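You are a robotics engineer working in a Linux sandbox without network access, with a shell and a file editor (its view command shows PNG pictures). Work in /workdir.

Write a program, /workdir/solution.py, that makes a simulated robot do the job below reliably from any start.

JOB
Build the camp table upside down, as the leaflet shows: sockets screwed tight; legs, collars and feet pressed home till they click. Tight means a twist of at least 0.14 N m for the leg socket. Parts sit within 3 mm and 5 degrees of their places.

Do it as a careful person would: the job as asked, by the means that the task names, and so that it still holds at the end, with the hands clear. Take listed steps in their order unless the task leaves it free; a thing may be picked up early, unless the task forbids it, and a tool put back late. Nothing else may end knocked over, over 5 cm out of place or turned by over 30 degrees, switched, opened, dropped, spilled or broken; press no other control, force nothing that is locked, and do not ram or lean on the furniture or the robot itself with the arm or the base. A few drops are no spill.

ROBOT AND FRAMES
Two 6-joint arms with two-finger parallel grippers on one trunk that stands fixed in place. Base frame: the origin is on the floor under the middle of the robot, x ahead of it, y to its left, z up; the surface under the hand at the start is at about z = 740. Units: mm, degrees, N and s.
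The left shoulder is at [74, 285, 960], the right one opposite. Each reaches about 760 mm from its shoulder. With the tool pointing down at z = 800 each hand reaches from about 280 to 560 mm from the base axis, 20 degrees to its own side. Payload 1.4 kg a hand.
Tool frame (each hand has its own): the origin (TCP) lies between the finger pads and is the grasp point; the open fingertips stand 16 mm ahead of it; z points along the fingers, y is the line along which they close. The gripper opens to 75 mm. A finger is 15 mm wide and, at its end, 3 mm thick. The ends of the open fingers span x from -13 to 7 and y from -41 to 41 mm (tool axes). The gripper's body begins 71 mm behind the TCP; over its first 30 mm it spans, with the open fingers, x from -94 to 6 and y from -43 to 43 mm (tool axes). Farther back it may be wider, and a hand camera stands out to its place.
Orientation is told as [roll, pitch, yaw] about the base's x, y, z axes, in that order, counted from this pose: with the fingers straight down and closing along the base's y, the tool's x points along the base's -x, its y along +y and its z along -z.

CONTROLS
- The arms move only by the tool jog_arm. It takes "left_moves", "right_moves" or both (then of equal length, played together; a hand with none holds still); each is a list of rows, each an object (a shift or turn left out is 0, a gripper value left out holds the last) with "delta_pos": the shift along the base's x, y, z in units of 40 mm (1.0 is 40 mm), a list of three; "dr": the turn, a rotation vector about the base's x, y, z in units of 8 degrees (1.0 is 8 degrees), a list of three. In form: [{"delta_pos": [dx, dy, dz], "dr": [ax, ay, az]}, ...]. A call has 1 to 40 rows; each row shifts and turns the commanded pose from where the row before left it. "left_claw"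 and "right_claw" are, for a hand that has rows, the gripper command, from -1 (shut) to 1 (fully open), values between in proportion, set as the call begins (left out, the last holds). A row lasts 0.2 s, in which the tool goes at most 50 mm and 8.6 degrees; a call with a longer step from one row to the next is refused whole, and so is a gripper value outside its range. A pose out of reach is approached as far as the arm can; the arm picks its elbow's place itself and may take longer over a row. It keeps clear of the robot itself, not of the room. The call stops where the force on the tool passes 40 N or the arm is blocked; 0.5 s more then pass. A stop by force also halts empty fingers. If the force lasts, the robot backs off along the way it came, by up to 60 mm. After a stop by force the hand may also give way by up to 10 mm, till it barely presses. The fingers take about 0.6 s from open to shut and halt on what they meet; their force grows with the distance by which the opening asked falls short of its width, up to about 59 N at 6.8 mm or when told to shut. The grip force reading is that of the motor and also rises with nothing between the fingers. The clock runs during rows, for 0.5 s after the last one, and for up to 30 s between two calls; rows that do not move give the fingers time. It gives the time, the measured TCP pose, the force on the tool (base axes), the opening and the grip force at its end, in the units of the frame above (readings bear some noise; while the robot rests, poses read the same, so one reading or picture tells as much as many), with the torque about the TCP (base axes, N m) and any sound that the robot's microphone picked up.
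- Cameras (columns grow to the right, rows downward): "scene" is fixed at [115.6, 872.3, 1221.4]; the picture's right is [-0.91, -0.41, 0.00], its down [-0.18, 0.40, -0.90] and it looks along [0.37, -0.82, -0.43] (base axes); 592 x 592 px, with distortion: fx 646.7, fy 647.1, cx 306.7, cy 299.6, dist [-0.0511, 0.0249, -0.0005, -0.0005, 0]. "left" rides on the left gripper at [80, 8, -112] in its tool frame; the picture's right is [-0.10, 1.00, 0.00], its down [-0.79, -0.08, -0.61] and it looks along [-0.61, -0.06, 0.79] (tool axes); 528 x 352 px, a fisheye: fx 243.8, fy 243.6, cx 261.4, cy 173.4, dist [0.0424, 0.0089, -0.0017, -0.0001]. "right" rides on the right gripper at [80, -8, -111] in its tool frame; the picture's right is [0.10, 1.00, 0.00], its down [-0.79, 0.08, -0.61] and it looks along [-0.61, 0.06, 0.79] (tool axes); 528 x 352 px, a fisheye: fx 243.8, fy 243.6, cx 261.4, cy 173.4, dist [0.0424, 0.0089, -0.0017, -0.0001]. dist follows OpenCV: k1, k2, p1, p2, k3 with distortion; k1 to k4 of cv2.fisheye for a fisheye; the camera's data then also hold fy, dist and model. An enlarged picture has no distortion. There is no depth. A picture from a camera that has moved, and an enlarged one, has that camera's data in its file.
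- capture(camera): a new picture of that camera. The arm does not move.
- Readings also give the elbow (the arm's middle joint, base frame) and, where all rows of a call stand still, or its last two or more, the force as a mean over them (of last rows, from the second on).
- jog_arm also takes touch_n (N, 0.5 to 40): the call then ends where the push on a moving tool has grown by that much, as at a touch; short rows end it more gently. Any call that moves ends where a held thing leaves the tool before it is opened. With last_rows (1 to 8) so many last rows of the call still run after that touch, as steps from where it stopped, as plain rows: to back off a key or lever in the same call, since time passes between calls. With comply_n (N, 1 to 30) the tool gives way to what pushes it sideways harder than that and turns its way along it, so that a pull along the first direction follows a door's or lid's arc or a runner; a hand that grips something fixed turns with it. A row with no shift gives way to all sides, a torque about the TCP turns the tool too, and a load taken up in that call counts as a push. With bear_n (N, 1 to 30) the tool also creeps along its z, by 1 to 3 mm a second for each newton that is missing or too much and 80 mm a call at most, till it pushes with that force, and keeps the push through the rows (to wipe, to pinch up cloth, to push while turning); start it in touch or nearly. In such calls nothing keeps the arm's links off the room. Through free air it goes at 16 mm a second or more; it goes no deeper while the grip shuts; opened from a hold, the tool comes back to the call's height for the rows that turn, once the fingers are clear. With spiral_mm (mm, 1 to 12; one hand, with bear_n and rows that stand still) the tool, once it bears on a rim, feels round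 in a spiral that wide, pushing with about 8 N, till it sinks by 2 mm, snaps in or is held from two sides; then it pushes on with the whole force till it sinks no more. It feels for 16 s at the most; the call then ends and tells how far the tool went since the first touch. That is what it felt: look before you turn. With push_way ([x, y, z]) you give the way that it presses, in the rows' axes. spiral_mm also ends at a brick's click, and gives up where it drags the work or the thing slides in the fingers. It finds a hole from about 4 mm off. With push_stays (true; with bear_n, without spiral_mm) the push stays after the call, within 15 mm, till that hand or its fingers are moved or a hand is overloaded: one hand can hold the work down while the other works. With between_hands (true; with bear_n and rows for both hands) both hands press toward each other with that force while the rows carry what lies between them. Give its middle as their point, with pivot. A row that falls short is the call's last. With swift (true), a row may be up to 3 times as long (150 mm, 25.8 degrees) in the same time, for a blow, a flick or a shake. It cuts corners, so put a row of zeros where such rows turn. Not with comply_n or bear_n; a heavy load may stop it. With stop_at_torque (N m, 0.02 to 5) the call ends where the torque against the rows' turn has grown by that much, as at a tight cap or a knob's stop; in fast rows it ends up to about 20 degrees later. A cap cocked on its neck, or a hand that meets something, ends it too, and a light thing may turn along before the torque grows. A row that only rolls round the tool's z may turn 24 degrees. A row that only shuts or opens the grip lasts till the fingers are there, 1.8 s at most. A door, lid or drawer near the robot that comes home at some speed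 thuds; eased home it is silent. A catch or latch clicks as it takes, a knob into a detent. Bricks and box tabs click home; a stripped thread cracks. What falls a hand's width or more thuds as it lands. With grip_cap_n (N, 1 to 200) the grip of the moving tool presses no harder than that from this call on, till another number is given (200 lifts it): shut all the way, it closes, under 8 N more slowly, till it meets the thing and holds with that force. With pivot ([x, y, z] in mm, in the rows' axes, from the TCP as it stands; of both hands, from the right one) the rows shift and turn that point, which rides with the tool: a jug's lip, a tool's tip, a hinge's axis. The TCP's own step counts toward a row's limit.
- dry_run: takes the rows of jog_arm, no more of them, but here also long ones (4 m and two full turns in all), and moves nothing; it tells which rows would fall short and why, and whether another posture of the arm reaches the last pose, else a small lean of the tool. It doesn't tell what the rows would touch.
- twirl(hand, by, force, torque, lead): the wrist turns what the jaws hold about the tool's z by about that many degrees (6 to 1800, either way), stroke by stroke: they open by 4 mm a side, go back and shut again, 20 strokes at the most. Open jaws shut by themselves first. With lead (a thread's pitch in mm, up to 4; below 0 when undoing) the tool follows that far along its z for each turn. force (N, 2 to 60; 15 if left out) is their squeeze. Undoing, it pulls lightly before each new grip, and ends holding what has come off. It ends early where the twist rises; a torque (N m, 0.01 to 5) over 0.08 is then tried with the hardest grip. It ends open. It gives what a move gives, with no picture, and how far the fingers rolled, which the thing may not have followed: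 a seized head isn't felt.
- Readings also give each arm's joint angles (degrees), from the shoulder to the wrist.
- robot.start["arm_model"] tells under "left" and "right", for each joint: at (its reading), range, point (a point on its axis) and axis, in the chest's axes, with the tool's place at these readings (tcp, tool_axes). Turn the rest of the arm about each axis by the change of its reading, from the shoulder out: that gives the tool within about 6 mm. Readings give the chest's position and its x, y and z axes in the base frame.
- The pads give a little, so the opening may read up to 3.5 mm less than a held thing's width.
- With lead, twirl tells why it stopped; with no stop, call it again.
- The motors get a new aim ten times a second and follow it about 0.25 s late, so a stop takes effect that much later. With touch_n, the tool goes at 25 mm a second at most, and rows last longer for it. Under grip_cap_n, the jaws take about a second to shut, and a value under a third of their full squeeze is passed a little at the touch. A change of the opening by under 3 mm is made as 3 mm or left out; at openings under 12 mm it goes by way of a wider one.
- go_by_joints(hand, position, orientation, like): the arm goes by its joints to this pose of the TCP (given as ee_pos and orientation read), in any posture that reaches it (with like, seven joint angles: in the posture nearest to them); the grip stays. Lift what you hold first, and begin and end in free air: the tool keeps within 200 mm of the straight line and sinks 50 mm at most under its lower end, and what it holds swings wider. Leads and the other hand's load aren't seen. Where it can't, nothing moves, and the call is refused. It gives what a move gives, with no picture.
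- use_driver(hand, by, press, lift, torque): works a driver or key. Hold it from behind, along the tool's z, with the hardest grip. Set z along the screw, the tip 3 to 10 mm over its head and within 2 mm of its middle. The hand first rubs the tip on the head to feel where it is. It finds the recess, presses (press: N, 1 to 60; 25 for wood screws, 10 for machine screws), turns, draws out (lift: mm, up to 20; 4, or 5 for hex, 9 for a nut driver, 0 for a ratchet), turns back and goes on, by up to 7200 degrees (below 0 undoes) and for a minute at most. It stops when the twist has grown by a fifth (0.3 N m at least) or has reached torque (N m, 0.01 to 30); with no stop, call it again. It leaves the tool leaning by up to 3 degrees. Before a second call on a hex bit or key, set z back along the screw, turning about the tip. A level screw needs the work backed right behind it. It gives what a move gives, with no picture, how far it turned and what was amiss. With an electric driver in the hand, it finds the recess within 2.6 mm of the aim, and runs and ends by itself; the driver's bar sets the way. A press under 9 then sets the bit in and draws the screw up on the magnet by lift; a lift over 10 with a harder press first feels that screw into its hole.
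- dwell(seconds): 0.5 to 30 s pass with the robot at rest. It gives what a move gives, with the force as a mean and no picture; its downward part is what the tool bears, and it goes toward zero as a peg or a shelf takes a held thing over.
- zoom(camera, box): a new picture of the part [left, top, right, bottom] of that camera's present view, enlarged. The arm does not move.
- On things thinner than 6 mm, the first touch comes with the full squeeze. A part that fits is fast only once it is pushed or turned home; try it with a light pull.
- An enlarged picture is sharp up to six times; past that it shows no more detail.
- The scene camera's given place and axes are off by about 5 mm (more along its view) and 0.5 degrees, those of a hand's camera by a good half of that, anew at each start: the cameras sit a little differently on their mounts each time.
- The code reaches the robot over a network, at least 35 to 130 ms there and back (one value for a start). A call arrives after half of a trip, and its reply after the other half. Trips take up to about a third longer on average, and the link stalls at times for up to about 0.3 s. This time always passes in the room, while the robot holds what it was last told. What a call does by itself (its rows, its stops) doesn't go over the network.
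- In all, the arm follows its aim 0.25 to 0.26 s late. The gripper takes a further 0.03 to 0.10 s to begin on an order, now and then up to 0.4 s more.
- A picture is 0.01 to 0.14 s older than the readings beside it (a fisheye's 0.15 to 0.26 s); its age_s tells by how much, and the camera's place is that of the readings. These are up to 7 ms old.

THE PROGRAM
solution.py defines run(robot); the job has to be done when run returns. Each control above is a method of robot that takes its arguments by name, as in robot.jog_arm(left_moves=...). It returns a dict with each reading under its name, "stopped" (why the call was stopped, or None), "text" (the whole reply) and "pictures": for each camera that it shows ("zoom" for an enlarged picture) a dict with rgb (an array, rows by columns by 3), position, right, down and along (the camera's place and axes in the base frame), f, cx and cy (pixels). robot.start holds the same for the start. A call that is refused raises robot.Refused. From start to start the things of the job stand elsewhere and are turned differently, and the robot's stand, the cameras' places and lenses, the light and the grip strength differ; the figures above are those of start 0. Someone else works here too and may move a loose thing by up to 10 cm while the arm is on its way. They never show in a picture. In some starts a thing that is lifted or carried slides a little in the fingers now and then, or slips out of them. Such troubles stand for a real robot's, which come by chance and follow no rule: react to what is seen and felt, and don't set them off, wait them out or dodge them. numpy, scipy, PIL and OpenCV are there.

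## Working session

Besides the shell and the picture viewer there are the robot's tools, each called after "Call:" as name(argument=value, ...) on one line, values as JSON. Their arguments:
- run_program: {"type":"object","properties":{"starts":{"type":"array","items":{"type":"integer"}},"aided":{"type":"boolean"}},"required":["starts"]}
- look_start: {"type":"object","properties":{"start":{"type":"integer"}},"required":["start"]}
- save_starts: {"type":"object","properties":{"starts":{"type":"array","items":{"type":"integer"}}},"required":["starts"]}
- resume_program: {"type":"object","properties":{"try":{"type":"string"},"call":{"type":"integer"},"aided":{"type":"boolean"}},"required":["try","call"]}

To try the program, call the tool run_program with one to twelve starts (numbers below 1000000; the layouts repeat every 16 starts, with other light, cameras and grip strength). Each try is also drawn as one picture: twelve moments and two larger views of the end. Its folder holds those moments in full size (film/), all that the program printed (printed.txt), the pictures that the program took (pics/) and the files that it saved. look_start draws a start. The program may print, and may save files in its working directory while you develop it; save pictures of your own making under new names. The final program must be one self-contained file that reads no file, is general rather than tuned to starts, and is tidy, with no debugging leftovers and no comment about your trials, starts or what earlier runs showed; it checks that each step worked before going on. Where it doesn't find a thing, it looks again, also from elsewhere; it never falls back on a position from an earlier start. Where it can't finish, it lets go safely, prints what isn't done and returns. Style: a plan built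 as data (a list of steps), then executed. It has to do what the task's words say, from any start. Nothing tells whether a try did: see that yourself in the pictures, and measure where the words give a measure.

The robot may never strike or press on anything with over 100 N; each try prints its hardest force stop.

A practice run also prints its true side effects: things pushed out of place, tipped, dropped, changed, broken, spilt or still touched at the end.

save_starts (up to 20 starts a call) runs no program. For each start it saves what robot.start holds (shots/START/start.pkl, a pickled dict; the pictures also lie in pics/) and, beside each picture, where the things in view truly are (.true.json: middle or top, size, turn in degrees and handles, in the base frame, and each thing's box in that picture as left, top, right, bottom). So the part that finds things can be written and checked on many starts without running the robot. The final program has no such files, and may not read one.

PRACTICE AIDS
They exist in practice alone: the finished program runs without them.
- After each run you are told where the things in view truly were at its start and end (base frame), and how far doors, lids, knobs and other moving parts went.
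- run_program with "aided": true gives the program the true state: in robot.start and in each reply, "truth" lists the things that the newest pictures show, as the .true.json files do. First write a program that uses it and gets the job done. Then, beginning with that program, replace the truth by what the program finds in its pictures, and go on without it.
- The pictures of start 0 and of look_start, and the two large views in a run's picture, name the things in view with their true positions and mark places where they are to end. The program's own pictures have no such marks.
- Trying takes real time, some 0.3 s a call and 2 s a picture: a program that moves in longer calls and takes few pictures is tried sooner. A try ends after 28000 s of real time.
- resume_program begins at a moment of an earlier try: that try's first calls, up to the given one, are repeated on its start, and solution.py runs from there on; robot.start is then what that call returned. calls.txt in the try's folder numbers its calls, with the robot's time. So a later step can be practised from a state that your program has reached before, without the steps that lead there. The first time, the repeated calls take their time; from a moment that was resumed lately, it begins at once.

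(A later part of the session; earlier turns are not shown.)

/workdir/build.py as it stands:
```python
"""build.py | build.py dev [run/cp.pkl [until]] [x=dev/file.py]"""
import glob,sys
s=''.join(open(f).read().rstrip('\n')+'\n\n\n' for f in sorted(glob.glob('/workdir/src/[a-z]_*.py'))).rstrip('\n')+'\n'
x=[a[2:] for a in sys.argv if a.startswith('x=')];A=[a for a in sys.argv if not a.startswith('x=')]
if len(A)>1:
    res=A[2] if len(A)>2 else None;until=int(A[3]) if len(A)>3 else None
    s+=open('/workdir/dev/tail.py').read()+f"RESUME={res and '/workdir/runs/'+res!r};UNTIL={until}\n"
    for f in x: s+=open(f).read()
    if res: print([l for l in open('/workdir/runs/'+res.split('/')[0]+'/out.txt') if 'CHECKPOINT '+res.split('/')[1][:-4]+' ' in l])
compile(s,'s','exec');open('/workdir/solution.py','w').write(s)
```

```bash
cd /workdir; wc -l src/*.py dev/tail.py build.py; cat src/a_geo.py src/b_shapes.py
```

```text
   199 src/a_geo.py
   138 src/b_shapes.py
   346 src/c_vision.py
   163 src/d_belief.py
   221 src/e_arm.py
   226 src/f_world.py
   386 src/g_plan.py
    95 src/h_find.py
   503 src/i_skills.py
   147 dev/tail.py
    10 build.py
  2434 total
"""Builds the camp table upside down: sockets, legs, braces, collars and feet.

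The hand cameras calibrate the arms against the board and the table top, and measure every
part before it is gripped, in the fingers and where it ends up. A small planner picks hand,
grip and path, and sets a part down in between where one grip can't do the move.
Lengths are in mm, angles in degrees, poses are 4x4 matrices in the robot's base frame.
"""
import contextlib
import copy
import functools
import itertools
import math
import re
from dataclasses import dataclass, field, replace

import cv2
import numpy as np
from scipy.linalg import block_diag
from scipy.ndimage import gaussian_filter1d, maximum_filter1d
from scipy.sparse.csgraph import dijkstra
from scipy.spatial.distance import cdist
from scipy.spatial.transform import Rotation

cv2.setNumThreads(1)


class Setback(Exception):
    """An attempt didn't work out; looking again and retrying may help."""


class Stopped(Setback):
    """The robot ended a move early."""


# ---------------------------------------------------------------- rigid motion

EX, EY, UP = np.eye(3)


def norm(v):
    return np.sqrt(np.sum(np.square(v), axis=-1))


def unit(v):
    v = np.asarray(v, float)
    return v / np.maximum(norm(v), 1e-12)[..., None]


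def rotation(vector):
    return Rotation.from_rotvec(vector, degrees=True).as_matrix()


def rotvec(matrix):
    return Rotation.from_matrix(matrix).as_rotvec(degrees=True)


def pose(turn=np.eye(3), at=(0, 0, 0)):
    turn, at = np.asarray(turn, float), np.asarray(at, float)
    out = np.zeros(np.broadcast_shapes(turn.shape[:-2], at.shape[:-1]) + (4, 4))
    out[..., :3, :3], out[..., :3, 3], out[..., 3, 3] = turn, at, 1
    return out


def shift(x=0.0, y=0.0, z=0.0):
    return pose(at=(x, y, z))


def spin(axis, degrees):
    return pose(rotation(np.multiply.outer(np.asarray(degrees, float), axis)))


def inverse(frame):
    back = np.swapaxes(frame[..., :3, :3], -1, -2)
    return pose(back, -(back @ frame[..., :3, 3:])[..., 0])


def carry(frame, points):
    return np.asarray(points, float) @ frame[:3, :3].T + frame[:3, 3]


def moved(frame, by):
    return pose(frame[..., :3, :3], frame[..., :3, 3] + by)


def nudged(frame, twist):
    """Turns a frame about its own origin and shifts it, both in base axes."""
    return pose(rotation(twist[:3]) @ frame[:3, :3], frame[:3, 3] + twist[3:])


def twist_between(start, end):
    turn = rotvec(end[..., :3, :3] @ np.swapaxes(start[..., :3, :3], -1, -2))
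    return np.concatenate([turn, end[..., :3, 3] - start[..., :3, 3]], -1)


def angle(a, b):
    return np.degrees(np.arccos(np.clip(np.sum(unit(a) * unit(b), -1), -1, 1)))


def swing(a, b):
    """The shortest turn that takes direction a to direction b."""
    return unit(np.cross(a, b)) * angle(a, b)


def pointing(heading, tilt, at):
    """A tool pose: fingers down, then tilted toward the heading."""
    return pose(at=at) @ spin(UP, heading) @ spin(EY, 180 - np.asarray(tilt, float))


# ---------------------------------------------------------------- arm kinematics

HANDS = ("left", "right")
SIDE = {"left": -1.0, "right": 1.0}
MOUNT = {"left": np.array([60.0, 300.0, 960.0]), "right": np.array([60.0, -300.0, 960.0])}
SHOULDER, UPPER_ARM, FOREARM, WRIST = 20.0, 264.0, math.hypot(245, 60), 74.0
FOREARM_BEND = math.atan2(60, 245)
TOOL_OFFSET, TOOL_LENGTH = 44.0, 166.3
JOINT_LOW = np.array([-148.0, -88.0, 22.0, -88.0, 2.0, -118.0])
JOINT_HIGH = np.array([148.0, 118.0, 175.0, 88.0, 178.0, 118.0])
JOINT_FRICTION = np.array([0.13, 0.33, 0.25, 0.26, 0.26, 0.15])
JOINT_STIFFNESS = np.array([80.0, 80.0, 80.0, 10.0, 10.0, 10.0])


def chain(hand, joints):
    """Tool pose, and a point on each joint's axis with that axis."""
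    q = np.radians(joints)[..., None]
    side = SIDE[hand]
    yaw = side * q[..., 0, :]
    out = np.cos(yaw) * EX + np.sin(yaw) * EY
    across = np.cos(yaw) * EY - np.sin(yaw) * EX

    def leaning(t):
        return np.sin(t) * out + np.cos(t) * UP

    pitch = q[..., 1, :] + q[..., 2, :] + q[..., 3, :]
    mount = MOUNT[hand] + 0 * out
    shoulder = mount + SHOULDER * out
    elbow = shoulder + UPPER_ARM * leaning(q[..., 1, :])
    wrist = elbow + FOREARM * leaning(q[..., 1, :] + q[..., 2, :] - FOREARM_BEND)
    cross = wrist + WRIST * leaning(pitch)
    back = leaning(pitch + math.pi / 2)
    sway, roll = side * (math.pi / 2 - q[..., 4, :]), side * q[..., 5, :]
    z = np.cos(sway) * leaning(pitch) + np.sin(sway) * across
    x = np.cos(roll) * back + np.sin(roll) * np.cross(z, back)
    tool = pose(np.stack([x, np.cross(z, x), z], -1), cross + TOOL_LENGTH * z + TOOL_OFFSET * x)
    points = np.stack([mount, shoulder, elbow, wrist, cross, cross], -2)
    axes = np.stack([side * UP + 0 * out, across, across, across, side * back, side * z], -2)
    return tool, points, axes


def forward(hand, joints):
    return chain(hand, joints)[0]


def backward(hand, tool):
    """Joint angles for tool poses; they lie outside the limits where a pose is out of reach."""
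    side = SIDE[hand]
    x, z = tool[..., :3, 0], tool[..., :3, 2]
    cross = tool[..., :3, 3] - TOOL_LENGTH * z - TOOL_OFFSET * x - MOUNT[hand]
    out = unit(cross * [1, 1, 0])
    sway = np.arcsin(np.clip(np.sum(z * np.cross(UP, out), -1), -1, 1))
    pitch = np.arctan2(np.sum(z * out, -1), z[..., 2]) % (2 * math.pi)
    far = np.sum(cross * out, -1) - SHOULDER - WRIST * np.sin(pitch)
    high = cross[..., 2] - WRIST * np.cos(pitch)
    cosine = (far**2 + high**2 - UPPER_ARM**2 - FOREARM**2) / (2 * UPPER_ARM * FOREARM)
    bend = np.arccos(np.clip(cosine, -1, 1))
    lift = np.arctan2(far, high) - np.arctan2(FOREARM * np.sin(bend), UPPER_ARM + FOREARM * np.cos(bend))
    back = np.cos(pitch)[..., None] * out - np.sin(pitch)[..., None] * UP
    roll = np.arctan2(np.sum(x * np.cross(z, back), -1), np.sum(x * back, -1))
    elbow = bend + FOREARM_BEND
    return np.degrees(np.stack([side * np.arctan2(out[..., 1], out[..., 0]), lift, elbow,
                                pitch - lift - elbow, math.pi / 2 - side * sway, side * roll], -1))


def joint_room(joints):
    """Degrees left to the nearest joint limit."""
    return np.minimum(joints - JOINT_LOW, JOINT_HIGH - joints).min(-1)


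def wind_up(hand, joints, force):
    """How far the soft joints must be aimed beyond where they stand to exert a force with the fingers."""
    tool, points, axes = chain(hand, joints)
    torques = np.sum(axes * np.cross((tool[..., None, :3, 3] - points) / 1000, force), -1)
    return np.degrees(torques / JOINT_STIFFNESS)


def lag(hand, joints, force):
    """How many mm the fingers stay behind their aim, along any base axis, while they press down with a force."""
    return np.abs(forward(hand, joints + wind_up(hand, joints, -force * UP)) - forward(hand, joints))[..., :3, 3].max(-1)


def weight_torques(hand, joints):
    """Rough gravity load (N m) on the shoulder, the elbow and the two wrist joints."""
    tool, points, axes = chain(hand, joints)
    masses = np.triu(np.tile([1.0, 0.9, 0.75, 0.7], (4, 1)))
    ends = np.concatenate([points[..., 2:5, :], points[..., 4:5, :] + 140 * tool[..., None, :3, 2]], -2)
    levers = masses @ ((points[..., 1:5, :] + ends) / 2) - masses.sum(1)[:, None] * points[..., 1:5, :]
    return np.sum(np.cross(levers, -9.81e-3 * UP) * axes[..., 1:5, :], -1)


# ---------------------------------------------------------------- the kit and the hands

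# Heights are counted from the board's face, places from the middle of the board or the top.
BOARD_HALF, BOARD_THICK = np.array([155.0, 418.5]), 11.0
BOARD_HEIGHT = 740 + BOARD_THICK
TABLE_LOW, TABLE_HIGH = np.array([-200.0, -620.0]), np.array([450.0, 620.0])
TOP_HALF, TOP_THICK = np.array([115.0, 160.0]), 6.0
STOCK = {"socket": 4, "leg": 4, "long brace": 2, "short brace": 2, "collar": 4, "foot": 4}
CORNERS = [(85.0, -130.0), (85.0, 130.0), (-85.0, -130.0), (-85.0, 130.0)]
CUPS = [(115.0, -212.0 - 57 * k) for k in range(4)]
CRADLES = [("short brace", 211.0), ("short brace", 269.0), ("long brace", 327.0), ("long brace", 385.0)]
LEAFLET = (shift(170, 0, -BOARD_THICK) @ spin(EY, 25), (0, -235, 0), (200, 235, 340))
RING = np.stack([np.cos(np.arange(48) * math.pi / 24), np.sin(np.arange(48) * math.pi / 24)], -1)


def lathe(material, profile, frame=np.eye(4)):
    """Convex pieces (material, vertices) of a turned shape given as (radius, height) pairs."""
    rings = [carry(frame, np.c_[r * RING, np.full(len(RING), z)]) for r, z in profile]
    return [(material, np.vstack(pair)) for pair in zip(rings, rings[1:])]


def block(low, high):
    return np.array(list(itertools.product(*zip(low, high))), float)


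@dataclass
class Shape:
    """Convex pieces for vision, cylinders for collisions, and what matters for gripping it.

    The bands (from, to, diameter) lie along z; in a brace, whose eyes lie a rod's length to each
    side, along x. The tilts are those in which it rests on a level surface.
    """
    pieces: list
    cylinders: list
    height: float
    bands: list = ()
    rod: float = 0.0
    symmetries: np.ndarray = field(default_factory=lambda: spin(UP, np.arange(0, 360, 10)))
    tilts: tuple = (0,)
    squeeze: float = 200.0

    @property
    def middle(self):
        return np.array([0, 0, self.height / 2])

    @property
    def long(self):
        return self.rod > 0 or self.height > 50

    @property
    def mouth(self):
        return self.height * UP

    @property
    def vertices(self):
        return np.vstack([vertices for _, vertices in self.pieces])


def turned(profiles, steps, bands=(), **more):
    pieces = [piece for material, profile in profiles for piece in lathe(material, profile)]
    cylinders = [((0, 0, low), (0, 0, high), diameter / 2) for low, high, diameter in steps]
    return Shape(pieces, cylinders, steps[-1][1], bands or steps, **more)


def brace_shape(half):
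    pieces = lathe("steel", [(3.5, z) for z in np.linspace(25 - half, half - 25, 5)], shift(z=5) @ spin(EY, 90))
    cylinders = [((25 - half, 0, 5), (half - 25, 0, 5), 3.5)]
    for end in (-1, 1):
        pieces += lathe("dark", [(11.3, 0), (12, 0.7), (12, 9.3), (11.3, 10)], shift(x=end * half))
        pieces.append(("dark", block((end * (half - 25), -5, 0.5), (end * (half - 11), 5, 9.5))))
        cylinders.append(((end * half, 0, 0), (end * half, 0, 10), 12))
        cylinders.append(((end * (half - 25), 0, 5), (end * (half - 11), 0, 5), 6))
    return Shape(pieces, cylinders, 10, [(26 - half, half - 26, 7)], half, spin(UP, [0, 180]))


SHAPES = {
    "socket": turned([("dark", [(14.85, 0), (14.85, 14), (12, 20.3), (12, 39.4), (11.5, 40)])],
                     [(0, 16, 30), (16, 20, 27), (20, 40, 24)], [(0, 14, 30), (20, 40, 24)], tilts=(0, 96.4, 180)),
    "leg": turned([("orange", [(6.5, 0), (8, 1.5), (8, 45), (8, 87.5), (7.5, 88)]),
                   ("steel", [(6, 88), (6, 125), (6, 158), (4.5, 160)])],
                  [(0, 88, 16), (88, 160, 12)], tilts=(90,)),
    "collar": turned([("blue", [(10.4, 0), (11, 0.6), (11, 11.4), (10.4, 12)])], [(0, 12, 22)], tilts=(0, 90)),
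    "foot": turned([("rubber", [(10.1, 0), (10.1, 12.6), (11.5, 17.6), (11.5, 21)]), ("cap", [(11.5, 21), (9.8, 22.7)])],
                   [(0, 14, 20.2), (14, 22.7, 23)], [(0, 12.6, 20.2), (15.5, 22, 23)], tilts=(0, 85.4, 180), squeeze=20),
    "long brace": brace_shape(130),
    "short brace": brace_shape(85),
    "stud": turned([("steel", [(3.9, 0), (3.9, 9.8), (2.8, 11.2)])], [(0, 11.2, 8)]),
    "cup": turned([("steel", [(13, 0), (13, 22)])], [(0, 22, 26)]),
}


def resting(kind, tilt, heading, at):
    """The pose of a part that rests at this tilt, its middle over a point of a level surface."""
    shape = SHAPES[kind]
    frame = spin(UP, heading) @ spin(EY, tilt) @ shift(*-shape.middle)
    return moved(frame, at - UP * carry(frame, shape.vertices)[:, 2].min())


# Cross sections of a finger from its tip back: z, least x, and its thickness at the front and back edges.
FINGER = [(16, -5.6, 2.7, 2.7), (-11.4, -25.4, 7.6, 5), (-35, -39.3, 17.2, 10), (-53, -68, 25, 18), (-63, -94, 26, 22)]
EYE = pose(rotation(-37.6 * EY) @ rotation(90 * UP), (80, 0, -112))
CAMERA_BODY = block((7, -22, -140), (105, 22, -105))


def finger_pieces(width, sections=FINGER):
    """Both fingers as convex pieces in the tool frame."""
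    rings = [np.array([(7, 0, z), (x, 0, z), (7, front, z), (x, back, z)]) + [0, width / 2, 0]
             for z, x, front, back in sections]
    return [np.vstack(pair) * [1, side, 1] for side in (1, -1) for pair in zip(rings, rings[1:])]


def hand_pieces(width):
    half = max(45, width / 2 + 26)
    body = [block((-94, -half, -74), (7, half, -63)), block((-94, -43, -101), (7, 43, -74))]
    body += [vertices for _, vertices in lathe("dark", [(31, -200), (31, -101)], shift(x=-TOOL_OFFSET))]
    return finger_pieces(width) + body


# How far above the top's face the parts belong.
LEG_FLOOR = 18.0
SEATS = {"socket": 0, "leg": LEG_FLOOR, "long brace": LEG_FLOOR + 85, "short brace": LEG_FLOOR + 95,
         "collar": LEG_FLOOR + 106, "foot": LEG_FLOOR + 146}


def supports_of(kind, slot):
    """The kinds and slots of what a part is put on."""
    slots = [slot, slot + (1 if kind == "long brace" else 2)] if SHAPES[kind].rod else [slot]
    return [({"socket": "stud", "leg": "socket"}.get(kind, "leg"), k) for k in slots]


def home(kind, slot):
    x, y = CORNERS[slot]
    height = TOP_THICK + SEATS[kind]
    if kind == "long brace":
        return shift(x, 0, height) @ spin(UP, 90)
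    return shift(x * (kind != "short brace"), y, height)
```

```bash
cd /workdir; cat src/c_vision.py src/d_belief.py
```

```text
# ---------------------------------------------------------------- pictures and edges


def camera_pose(picture):
    u, _, v = np.linalg.svd(np.c_[picture["right"], picture["down"], picture["along"]])
    return pose(u @ v, picture["position"])


class View:
    """A picture, where it was taken from (slack is that place's covariance), and the pixels to ignore."""

    def __init__(self, picture, frame):
        self.lens = {key: value for key, value in picture.items() if key != "rgb"}
        self.frame, self.slack = frame, 1e-4 * np.eye(3)
        self.rgb = picture["rgb"]
        self.image = cv2.GaussianBlur(self.rgb.astype(np.float32), (0, 0), 0.7)
        self.hidden = np.zeros(self.rgb.shape[:2], np.uint8)
        if self.lens.get("model") == "fisheye":
            rows, columns = np.indices(self.hidden.shape)
            self.hidden[np.hypot(columns - self.lens["cx"], rows - self.lens["cy"]) > self.rgb.shape[1] / 2] = 1

    def project(self, points):
        return lens_pixels(self.lens, (np.asarray(points, float) - self.frame[:3, 3]) @ self.frame[:3, :3])

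    def distance(self, point):
        return norm(np.asarray(point) - self.frame[:3, 3])

    def on_level(self, pixels, height):
        """Where the rays through these pixels meet a level plane."""
        rays = lens_rays(self.lens, pixels) @ self.frame[:3, :3].T
        return self.frame[:3, 3] + rays * ((height - self.frame[2, 3]) / np.minimum(rays[..., 2:], -1e-3))

    def sample(self, image, pixels, outside=0):
        grid = np.clip(pixels, -9999, 9999).astype(np.float32)
        return cv2.remap(image, grid[..., 0], grid[..., 1], cv2.INTER_LINEAR,
                         borderMode=cv2.BORDER_CONSTANT, borderValue=outside)

    def sees(self, points):
        return self.sample(self.hidden, self.project(points).reshape(1, -1, 2), 1)[0] == 0

    def hide(self, vertices, margin=0.0):
        """Masks a convex body, grown by a margin in mm."""
        local = (vertices - self.frame[:3, 3]) @ self.frame[:3, :3]
        if self.lens.get("model") == "fisheye":
            a, b = np.triu_indices(len(local[::1 + len(local) // 12]), 1)
            few = local[::1 + len(local) // 12]
            local = np.vstack([local, (few[a] + few[b]) / 2])
        local = local[local[:, 2] > 0.2 * norm(local)]
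        if len(local) > 2:
            pixels = np.clip(lens_pixels(self.lens, local), -5000, 5000)
            hull = cv2.convexHull(np.round(pixels).astype(np.int32))
            cv2.fillConvexPoly(self.hidden, hull, 1)
            grow = int(2 * margin * self.lens["f"] / norm(local).max())
            cv2.polylines(self.hidden, [hull], True, 1, max(1, grow))

    def without(self, pieces, frame, margin):
        """A copy in which a shape is masked."""
        view = copy.copy(self)
        view.hidden = self.hidden.copy()
        for _, vertices in pieces:
            view.hide(carry(frame, vertices), margin)
        return view


def fisheye_gain(k, t):
    return 1 + t**2 * (k[0] + t**2 * (k[1] + t**2 * (k[2] + t**2 * k[3])))


def radial_gain(k, r2):
    return 1 + r2 * (k[0] + r2 * (k[1] + r2 * k[4]))


def lens_pixels(lens, local):
    flat, depth = local[..., :2], local[..., 2:]
    if lens.get("model") == "fisheye":
        t = np.arctan2(norm(flat)[..., None], depth)
        flat = unit(flat) * t * fisheye_gain(lens["dist"], np.minimum(t, 1.6))
    else:
        flat = flat / np.maximum(depth, 1e-3)
        if lens.get("model"):
            flat = flat * radial_gain(lens["dist"], np.minimum(norm(flat)[..., None] ** 2, 1.5))
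    return flat * [lens["f"], lens.get("fy", lens["f"])] + [lens["cx"], lens["cy"]]


def lens_rays(lens, pixels):
    seen = (np.asarray(pixels, float) - [lens["cx"], lens["cy"]]) / [lens["f"], lens.get("fy", lens["f"])]
    flat = seen
    for _ in range(6 if lens.get("model") else 0):
        r = norm(flat)[..., None]
        flat = seen / (fisheye_gain(lens["dist"], r) if lens["model"] == "fisheye" else radial_gain(lens["dist"], r**2))
    r = norm(flat)[..., None]
    if lens.get("model") == "fisheye":
        return np.concatenate([unit(flat) * np.sin(r), np.cos(r)], -1)
    return unit(np.concatenate([flat, np.ones_like(r)], -1))


TINTS = {"green": np.array([-1, 2, -1]) / 0.14, "mat": np.array([-1, 0, 1]) / 0.14,
         "blue": np.array([-1, 0, 1]) / 0.18, "orange": np.array([1, -1, 0]) / 0.14}


def tint(colour, material):
    """About 1 or more where a colour is that of the material rather than grey."""
    return (colour @ TINTS[material]) / (colour.sum(-1) + 25)


def greyness(colour):
    """From 0 to 1: how free a colour is of the tints of wood, collars and the top."""
    return np.clip(3 - 2 * np.maximum(np.abs(tint(colour, "blue")), tint(colour, "green")), 0, 1)


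def contrast(material, inside, outside):
    """From 0 to 1: how much a step in colour looks like the rim of this material."""
    steps = np.log((outside + 8) / (inside + 8))
    hue = sum(np.abs(tint(outside, name) - tint(inside, name)) for name in ("green", "blue"))
    if material == "dark":
        value = np.minimum(np.maximum(steps.mean(-1), -0.35 * steps.mean(-1)) / 0.25, 1) * greyness(inside)
    elif material in ("rubber", "cap"):
        darker = steps.mean(-1)
        value = (np.maximum(darker, darker * (-1 if material == "cap" else -0.3)) / 0.15 + 2 * hue).clip(0, 1) * greyness(inside)
    elif material == "steel":
        value = np.minimum(norm(steps) / 0.4, 0.7) + np.minimum(hue, 0.5)
    else:
        value = tint(inside, material) - tint(outside, material)
    return np.clip(1.25 * value - 0.25, 0, 1)


@dataclass
class Outline:
    """Points of a model's outline with their outward normals in the picture."""
    points: np.ndarray
    normals: np.ndarray
    materials: np.ndarray

    def only(self, keep):
        return Outline(self.points[keep], self.normals[keep], self.materials[keep])

    def slopes(self, view, centre):
        """Pixels moved along each normal for a twist of the points about a centre."""
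        here = view.project(self.points)
        by_shift = np.stack([np.sum((view.project(self.points + 0.1 * axis) - here) * self.normals, -1)
                             for axis in np.eye(3)], -1) / 0.1
        return np.c_[np.radians(np.cross(self.points - centre, by_shift)), by_shift]


def silhouette(view, pieces, frame, spacing=5.0):
    """The visible outline of a shape made of convex pieces, and the whole rim of a cap that faces the camera."""
    cover = np.zeros_like(view.hidden)
    points, normals, materials = [], [], []
    for material, vertices in pieces:
        corners = carry(frame, vertices)
        pixels = np.clip(view.project(corners), -3000, 3000)
        loop = cv2.convexHull(pixels.astype(np.float32), returnPoints=False)[:, 0]
        cv2.fillConvexPoly(cover, np.round(pixels[loop] * 16).astype(np.int32), 1, shift=4)
        ahead = np.roll(loop, -1)
        run = pixels[ahead] - pixels[loop]
        ends = np.cumsum(norm(run))
        marks = np.arange(min(spacing, ends[-1]) / 2, ends[-1], spacing)
        k = np.searchsorted(ends, marks)
        back = ((ends[k] - marks) / np.maximum(norm(run[k]), 1e-9))[:, None]
        points.append(corners[ahead[k]] * (1 - back) + corners[loop[k]] * back)
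        normals.append(unit(np.c_[run[k, 1], -run[k, 0]]))
        materials += [material] * len(k)
    line = Outline(np.vstack(points), np.vstack(normals), np.array(materials))
    if not len(line.points):
        return line
    beyond = view.project(line.points) + 1.8 * line.normals
    facing = (line.materials == "cap") & (unit(view.frame[:3, 3] - line.points) @ frame[:3, 2] > 0.3)
    return line.only(((view.sample(cover, beyond[None], 1)[0] == 0) | facing) & view.sees(line.points))


def straight_edges(view, frame, runs, spacing):
    """The visible outline of straight edges given as (start, end, outward, material)."""
    points, alongs, outwards, materials = [], [], [], []
    for start, end, outward, material in runs:
        count = int(math.dist(start, end) / spacing) + 1
        points.append(carry(frame, np.linspace(start, end, count)))
        alongs.append(np.tile(frame[:3, :3] @ unit(np.subtract(end, start)), (count, 1)))
        outwards.append(np.tile(frame[:3, :3] @ outward, (count, 1)))
        materials += [material] * count
    points = np.vstack(points)
    here = view.project(points)
    along = unit(view.project(points + np.vstack(alongs)) - here)
    normals = np.c_[along[:, 1], -along[:, 0]]
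    normals *= np.sign(np.sum((view.project(points + np.vstack(outwards)) - here) * normals, -1))[:, None]
    apart = norm(np.diff(here, axis=0, prepend=here[:1] + 99))
    spaced = np.diff(np.floor(np.cumsum(np.minimum(apart, 4)) / 4), prepend=-1) > 0
    return Outline(points, normals, np.array(materials)).only(view.sees(points) & spaced)


def scan(view, line, reach):
    """Edges found along each normal within a reach in pixels: their offsets and strengths."""
    offsets = np.arange(-reach - 4, reach + 5, dtype=float)
    grid = view.project(line.points)[:, None] + line.normals[:, None] * offsets[:, None]
    along = line.normals[:, None, ::-1] * [1, -1]
    colour = sum(view.sample(view.image, grid + step * along) for step in (-1.6, 0, 1.6)) / 3
    blind = maximum_filter1d(view.sample(view.hidden, grid, 1), 7, axis=1)[:, 4:-4]
    slope = norm(gaussian_filter1d(colour, 0.7, axis=1, order=1))
    before, peak, after = slope[:, 3:-5], slope[:, 4:-4], slope[:, 5:-3]
    inside, outside = (colour[:, 1:-7] + colour[:, 2:-6]) / 2, (colour[:, 6:-2] + colour[:, 7:-1]) / 2
    strength = np.zeros(peak.shape)
    for material in set(line.materials):
        rows = line.materials == material
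        strength[rows] = contrast(material, inside[rows], outside[rows])
    strength *= (peak > before) & (peak >= after) & (blind == 0)
    strength *= np.clip(2.5 * peak / (maximum_filter1d(peak, 7, axis=1) + 1e-6) - 1, 0, 1)
    bend = np.minimum(before - 2 * peak + after, -1e-6)
    return offsets[4:-4] + np.clip(0.5 * (before - after) / bend, -0.5, 0.5), strength


def best_guess(slopes, strength, mean, covariance, rng):
    """Cross-entropy search for the change that puts most outline points on an edge."""
    reach = strength.shape[1] // 2
    rows = np.arange(len(slopes))
    weight = np.linalg.inv(covariance)
    centre, spread = mean, covariance
    for _ in range(5):
        blur = max(1.0, 0.25 * math.sqrt(np.mean(np.sum(slopes @ spread * slopes, -1))))
        table = gaussian_filter1d(maximum_filter1d(strength, 1 + 2 * int(blur), axis=1), blur / 2, axis=1)
        guesses = centre + rng.standard_normal((300, len(mean))) @ np.linalg.cholesky(spread).T
        guesses[0] = centre
        columns = np.clip(np.rint(guesses @ slopes.T).astype(int) + reach, 0, 2 * reach)
        merit = 60 * table[rows, columns].mean(-1) - 0.5 * np.sum((guesses - mean) @ weight * (guesses - mean), -1)
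        elite = guesses[np.argsort(-merit)[:15]]
        centre, spread = elite[:5].mean(0), 0.7 * np.cov(elite.T) + 0.2 * spread
    return elite[0]


def align(outlines, covariance, noise, rounds=3):
    """Fits a model's parameters to the edges in some pictures.

    outlines(x) lists (view, outline, slopes) for parameters x, whose prior is zero with this
    covariance. Returns x, its covariance, and how well each outline point is matched.
    """
    rng = np.random.default_rng(0)
    weight = np.linalg.inv(covariance)
    x, final, matched = np.zeros(len(covariance)), covariance, np.zeros(0)
    for turn in range(rounds):
        seen = [entry for entry in outlines(x) if len(entry[2])]
        if not seen:
            return x, covariance, np.zeros(0)
        slopes = np.vstack([entry[2] for entry in seen])
        doubt = covariance * 0.06**turn
        spread = math.sqrt(np.percentile(np.sum(slopes @ doubt * slopes, -1), 80))
        scans = [scan(view, line, int(np.clip(3 * spread, 5, 70))) for view, line, _ in seen]
        offsets, strength = (np.vstack(part) for part in zip(*scans))
        step = best_guess(slopes, strength, np.zeros(len(x)), doubt, rng) if spread > 1.5 else np.zeros(len(x))
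        rows = np.arange(len(slopes))
        for tolerance in (3.0, 2.0, 1.5, 1.0, 1.0):
            closeness = strength * np.exp(-0.5 * ((offsets - (slopes @ step)[:, None]) / tolerance) ** 2)
            k = closeness.argmax(1)
            matched = closeness[rows, k]
            pull = slopes.T * matched / noise**2
            final = np.linalg.inv(pull @ slopes + weight)
            step = final @ (pull @ offsets[rows, k] - weight @ x)
        x = x + step
    return x, final, strength[rows, k] * (np.abs(offsets[rows, k] - slopes @ step) < 2)


@dataclass
class Fit:
    frame: np.ndarray
    covariance: np.ndarray
    matched: np.ndarray

    @property
    def quality(self):
        return float(self.matched.sum() / max(len(self.matched), 12))


def doubt(turns, shifts, axes=np.eye(3)):
    """The covariance of a twist, from standard deviations about and along the given axes."""
    both = np.kron(np.eye(2), axes)
    return both @ np.diag(np.r_[np.broadcast_to(turns, 3), np.broadcast_to(shifts, 3)] ** 2.0) @ both.T


def fit_shape(views, pieces, frame, covariance, pivot=(0, 0, 0), rounds=3):
    """Refines the pose of a shape from its silhouettes; the twist is about its pivot point."""
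    start, back = frame @ shift(*pivot), shift(*np.negative(pivot))

    def outlines(x):
        entries = []
        for k, view in enumerate(views):
            slack = slice(6 + 3 * k, 9 + 3 * k)
            centred = moved(nudged(start, x[:6]), x[slack])
            line = silhouette(view, pieces, centred @ back)
            slopes = np.zeros((len(line.points), len(x)))
            slopes[:, :6] = line.slopes(view, centred[:3, 3])
            slopes[:, slack] = slopes[:, 3:6]
            entries.append((view, line, slopes))
        return entries

    x, final, matched = align(outlines, block_diag(covariance, *[view.slack for view in views]), 1.5, rounds)
    return Fit(nudged(start, x[:6]) @ back, final[:6, :6], matched)


def anchored(view, support, frame):
    """The view, shifted until a shape that it shows is exactly at its pose; None if that isn't seen well."""
    fit = fit_shape([view], support.pieces, frame, doubt(0.02, [2.5, 2.5, 1.5]), support.mouth)
    if fit.quality < 0.4:
        return None
    view = copy.copy(view)
    view.frame = moved(view.frame, carry(frame, support.mouth) - carry(fit.frame, support.mouth))
    view.slack = fit.covariance[3:, 3:] + np.diag([0.15, 0.15, 0.9]) ** 2
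    return view


def rim_maps(view, material, shrink):
    """For twelve outward directions, how much each pixel of a shrunken picture looks like a rim."""
    small = cv2.resize(view.image, None, fx=1 / shrink, fy=1 / shrink, interpolation=cv2.INTER_AREA)
    blind = cv2.dilate(cv2.resize(view.hidden, small.shape[1::-1], interpolation=cv2.INTER_NEAREST), np.ones((3, 3)))
    grid = np.moveaxis(np.indices(blind.shape, np.float32)[::-1], 0, -1)
    maps = []
    for direction in RING[::4].astype(np.float32):
        inside, outside, left, right = (cv2.remap(small, grid + step, None, cv2.INTER_LINEAR, borderMode=cv2.BORDER_REPLICATE)
                                        for step in (-direction, direction, direction[::-1] * np.float32([1, -1]),
                                                     direction[::-1] * np.float32([-1, 1])))
        across, along = norm(outside - inside), norm(right - left)
        strength = contrast(material, inside, outside) * np.clip(2 - 2.2 * along / (across + 1e-3), 0, 1)
        spread = cv2.GaussianBlur(cv2.dilate(strength.astype(np.float32), np.ones((3, 3))), (0, 0), 1.0)
        maps.append(np.where(blind, 0.3, spread))
    return np.array(maps, np.float32)


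def search(view, guesses, reach):
    """Slides each guess (kind, pose) up to a reach in mm across the picture; lists (score, kind, pose), best first."""
    centre = carry(guesses[0][1], SHAPES[guesses[0][0]].middle)
    scale = norm(view.project(centre + view.frame[:3, 0]) - view.project(centre))
    shrink = max(1.0, scale / 1.5)
    far = int(reach * scale / shrink) + 1
    maps = functools.cache(lambda material: np.pad(rim_maps(view, material, shrink), [(0, 0)] + [(far, far)] * 2,
                                                   constant_values=0.2))
    found = []
    for kind, frame in guesses:
        line = silhouette(view, SHAPES[kind].pieces, frame, 2.5 * shrink)
        pixels = np.clip((view.project(line.points) + 0.5) / shrink, 0, np.array(view.hidden.shape[::-1]) / shrink - 2)
        directions = np.rint(np.arctan2(line.normals[:, 1], line.normals[:, 0]) * 6 / math.pi).astype(int)
        scores = np.zeros((2 * far + 1, 2 * far + 1), np.float32)
        for material, direction, (u, v) in zip(line.materials, directions, pixels.astype(int)):
            scores += maps(material)[direction, v:v + 2 * far + 1, u:u + 2 * far + 1]
        step = (np.array(np.unravel_index(scores.argmax(), scores.shape))[::-1] - far) * shrink
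        middle = carry(frame, SHAPES[kind].middle)
        there = view.on_level(view.project(middle) + step, middle[2])
        found.append((scores.max() / max(len(pixels), 20), kind, moved(frame, there - middle)))
    return sorted(found, key=lambda entry: -entry[0])


# ---------------------------------------------------------------- where hands, board and top truly are


def rim_runs(half, corner, height, material, eye=None):
    """The straight edges of a slab's outline; sides that face the eye count at their foot."""
    runs = []
    for axis, sign in itertools.product((0, 1), (-1, 1)):
        outward, along = sign * np.eye(3)[axis], np.eye(3)[1 - axis] * (half[1 - axis] - corner)
        middle = outward * half[axis] + UP * (0 if eye is not None and eye @ outward > half[axis] else height)
        runs.append((middle - along, middle + along, outward, material))
    return runs


class Belief:
    """A Kalman filter over each arm's errors and the poses of the board and the table top.

    An arm's errors are: joint offsets, sag under weight, its mount, its camera's seat, and
    play in the joints, which only holds near the posture in which it was seen.
    """

    SPREADS = {"offset": [1.0, 1.5, 1.5, 2.0, 1.5, 2.0], "sag": [0.15, 0.3, 1.0, 1.0],
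               "mount": [0.5, 0.8, 0.3, 5.0, 5.0, 4.0], "seat": [0.5, 0.5, 0.5, 4.0, 4.0, 5.0],
               "play": [0.08, 0.06, 0.06, 0.15, 0.15, 0.2]}
    PLAY_RANGE = 40.0

    def __init__(self, seats):
        self.seats, self.eyes = seats, dict(seats)
        self.last = {hand: np.zeros(6) for hand in HANDS}
        self.slots, spreads = {}, []
        entries = [((hand, name), values) for hand in HANDS for name, values in self.SPREADS.items()]
        for key, values in entries + [("board", [3.0, 20.0, 20.0, 4.0]), ("top", [2.0, 15.0, 15.0])]:
            self.slots[key] = np.arange(len(values)) + len(spreads)
            spreads += values
        self.state, self.covariance = np.zeros(len(spreads)), np.diag(np.square(spreads))

    def begin(self, top):
        """Starts from a rough yaw and place of the top, which lies in the middle of the board."""
        self.state[self.slots["board"]], self.state[self.slots["top"]] = top, top[:3]

    def value(self, *key):
        return self.state[self.slots[key if len(key) > 1 else key[0]]]

    @property
    def board(self):
        return pose(at=self.value("board")[1:]) @ spin(UP, self.value("board")[0])

    @property
    def top(self):
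        return pose(at=np.r_[self.value("top")[1:], self.value("board")[3]]) @ spin(UP, self.value("top")[0])

    def kept(self, hand, joints):
        return np.exp(-norm(joints - self.last[hand]) / self.PLAY_RANGE)

    def camera(self, hand, joints):
        bent = joints + self.value(hand, "offset") + self.kept(hand, joints)[..., None] * self.value(hand, "play")
        bent[..., 1:5] += self.value(hand, "sag") * weight_torques(hand, joints)
        mount, seat = pose(at=MOUNT[hand]), self.value(hand, "seat")
        return (nudged(mount, self.value(hand, "mount")) @ inverse(mount) @ forward(hand, bent)
                @ self.seats[hand] @ pose(rotation(seat[:3]), seat[3:]))

    def tool(self, hand, joints):
        return self.camera(hand, joints) @ inverse(self.eyes[hand])

    def joints_for(self, hand, tool, rounds=4):
        """The joint readings at which the fingers truly are at these poses."""
        joints = backward(hand, tool)
        for _ in range(rounds):
            joints = backward(hand, tool @ inverse(self.tool(hand, joints)) @ forward(hand, joints))
        return joints

    def guess_joints(self, hand, tool):
        """The same within a few degrees, but quickly."""
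        return backward(hand, tool) - self.value(hand, "offset")

    def loosen(self, key, spreads):
        """Notes that the board or the top may have been pushed."""
        slots = self.slots[key][:3]
        self.covariance[slots, slots] += np.square(spreads)

    def arrive(self, hand, joints):
        kept, slots = self.kept(hand, joints) * 0.97, self.slots[hand, "play"]
        self.state[slots] *= kept
        self.covariance[slots] *= kept
        self.covariance[:, slots] *= kept
        self.covariance[slots, slots] += (1 - kept**2) * np.square(self.SPREADS["play"])
        self.last[hand] = joints

    def sensitivity(self, hand, joints, camera):
        """How the camera's twist and the poses of board and top depend on the state."""
        _, points, axes = chain(hand, joints)
        by_joint = np.c_[axes, np.radians(np.cross(axes, camera[:3, 3] - points))].T
        out = np.zeros((13, len(self.state)))
        out[:6, self.slots[hand, "offset"]] = out[:6, self.slots[hand, "play"]] = by_joint
        out[:6, self.slots[hand, "sag"]] = by_joint[:, 1:5] * weight_torques(hand, joints)
        by_mount = np.eye(6)
        by_mount[3:, :3] = np.radians(np.cross(np.eye(3), camera[:3, 3] - MOUNT[hand])).T
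        out[:6, self.slots[hand, "mount"]] = by_mount
        out[:6, self.slots[hand, "seat"]] = np.kron(np.eye(2), camera[:3, :3])
        out[6:, np.r_[self.slots["board"], self.slots["top"]]] = np.eye(7)
        return out

    def observe(self, view, hand, joints, fixed=()):
        """Corrects the state from the outlines of the board, the top and the shapes fixed on it.

        Sets the view's pose. Returns False if the top is in good view but not where it should be.
        """
        self.arrive(hand, joints)
        camera, board, top = self.camera(hand, joints), self.board, self.top
        link = self.sensitivity(hand, joints, camera)
        prior = link @ self.covariance @ link.T + np.diag(np.square([0.04] * 3 + [0.15] * 3 + [0.03] + [0.15] * 3
                                                                    + [0.03, 0.1, 0.1]))
        on_top = []

        def outlines(x):
            view.frame = nudged(camera, x[:6])
            new_board, new_top = nudged(board, np.r_[0, 0, x[6:10]]), nudged(top, np.r_[0, 0, x[10:], x[9]])
            eye = carry(inverse(new_top), view.frame[:3, 3])
            lines = [straight_edges(view, new_board, rim_runs(BOARD_HALF, 5, 0, "mat"), 8),
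                     straight_edges(view, new_top, rim_runs(TOP_HALF, 14, TOP_THICK - 0.5, "green", eye), 5)]
            lines += [silhouette(view, pieces, new_top @ place, 7) for pieces, place in fixed]
            entries = []
            for k, line in enumerate(lines):
                slopes = np.zeros((len(line.points), 13))
                slopes[:, :6] = -line.slopes(view, view.frame[:3, 3])
                own = line.slopes(view, (new_top if k else new_board)[:3, 3])
                slopes[:, [10, 11, 12, 9] if k else [6, 7, 8, 9]] = own[:, 2:]
                entries.append((view, line, slopes))
            on_top[:] = [k > 0 for k, line in enumerate(lines) for _ in line.points]
            return entries

        x, final, matched = align(outlines, prior, 1.0)
        view.frame = camera
        if len(matched) < 25 or matched.mean() < 0.3 or sum(on_top) > 30 and matched[on_top].mean() < 0.45:
            return sum(on_top) < 80
        gain = self.covariance @ link.T @ np.linalg.inv(prior)
        self.state = self.state + gain @ x
        self.covariance = self.covariance - gain @ (prior - final) @ gain.T
        self.covariance = (self.covariance + self.covariance.T) / 2
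        view.frame = nudged(camera, x[:6])
        return True


def find_top(views, height):
    """A rough yaw and place of the green top: the rectangle that best covers what looks green."""
    cell = 6.0
    xs, ys = np.arange(0, 1000, cell), np.arange(-700, 700, cell)
    ground = np.stack(np.broadcast_arrays(xs[:, None], ys[None], height + TOP_THICK), -1)
    votes = np.zeros(ground.shape[:2], np.float32)
    for view in views:
        pixels = view.project(ground)
        green = tint(view.sample(view.image, pixels), "green")
        votes += np.where(view.sample(view.hidden, pixels, 1) == 0, np.where(green > 0.9, 1, -0.7), 0)
    grid = np.stack(np.broadcast_arrays(np.arange(-36, 37)[:, None], np.arange(-36, 37)[None], 0), -1) * cell
    best = (0.0, None)
    for yaw in range(-45, 46, 3):
        inside = (np.abs(grid @ rotation(yaw * UP))[..., :2] < TOP_HALF).all(-1).astype(np.float32)
        merit = cv2.filter2D(votes, -1, inside / inside.sum(), borderType=cv2.BORDER_CONSTANT)
        i, j = np.unravel_index(merit.argmax(), merit.shape)
        if merit[i, j] > best[0]:
            best = (merit[i, j], np.array([yaw, xs[i], ys[j], height], float))
    return best[1] if best[0] > 0.2 else None
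```

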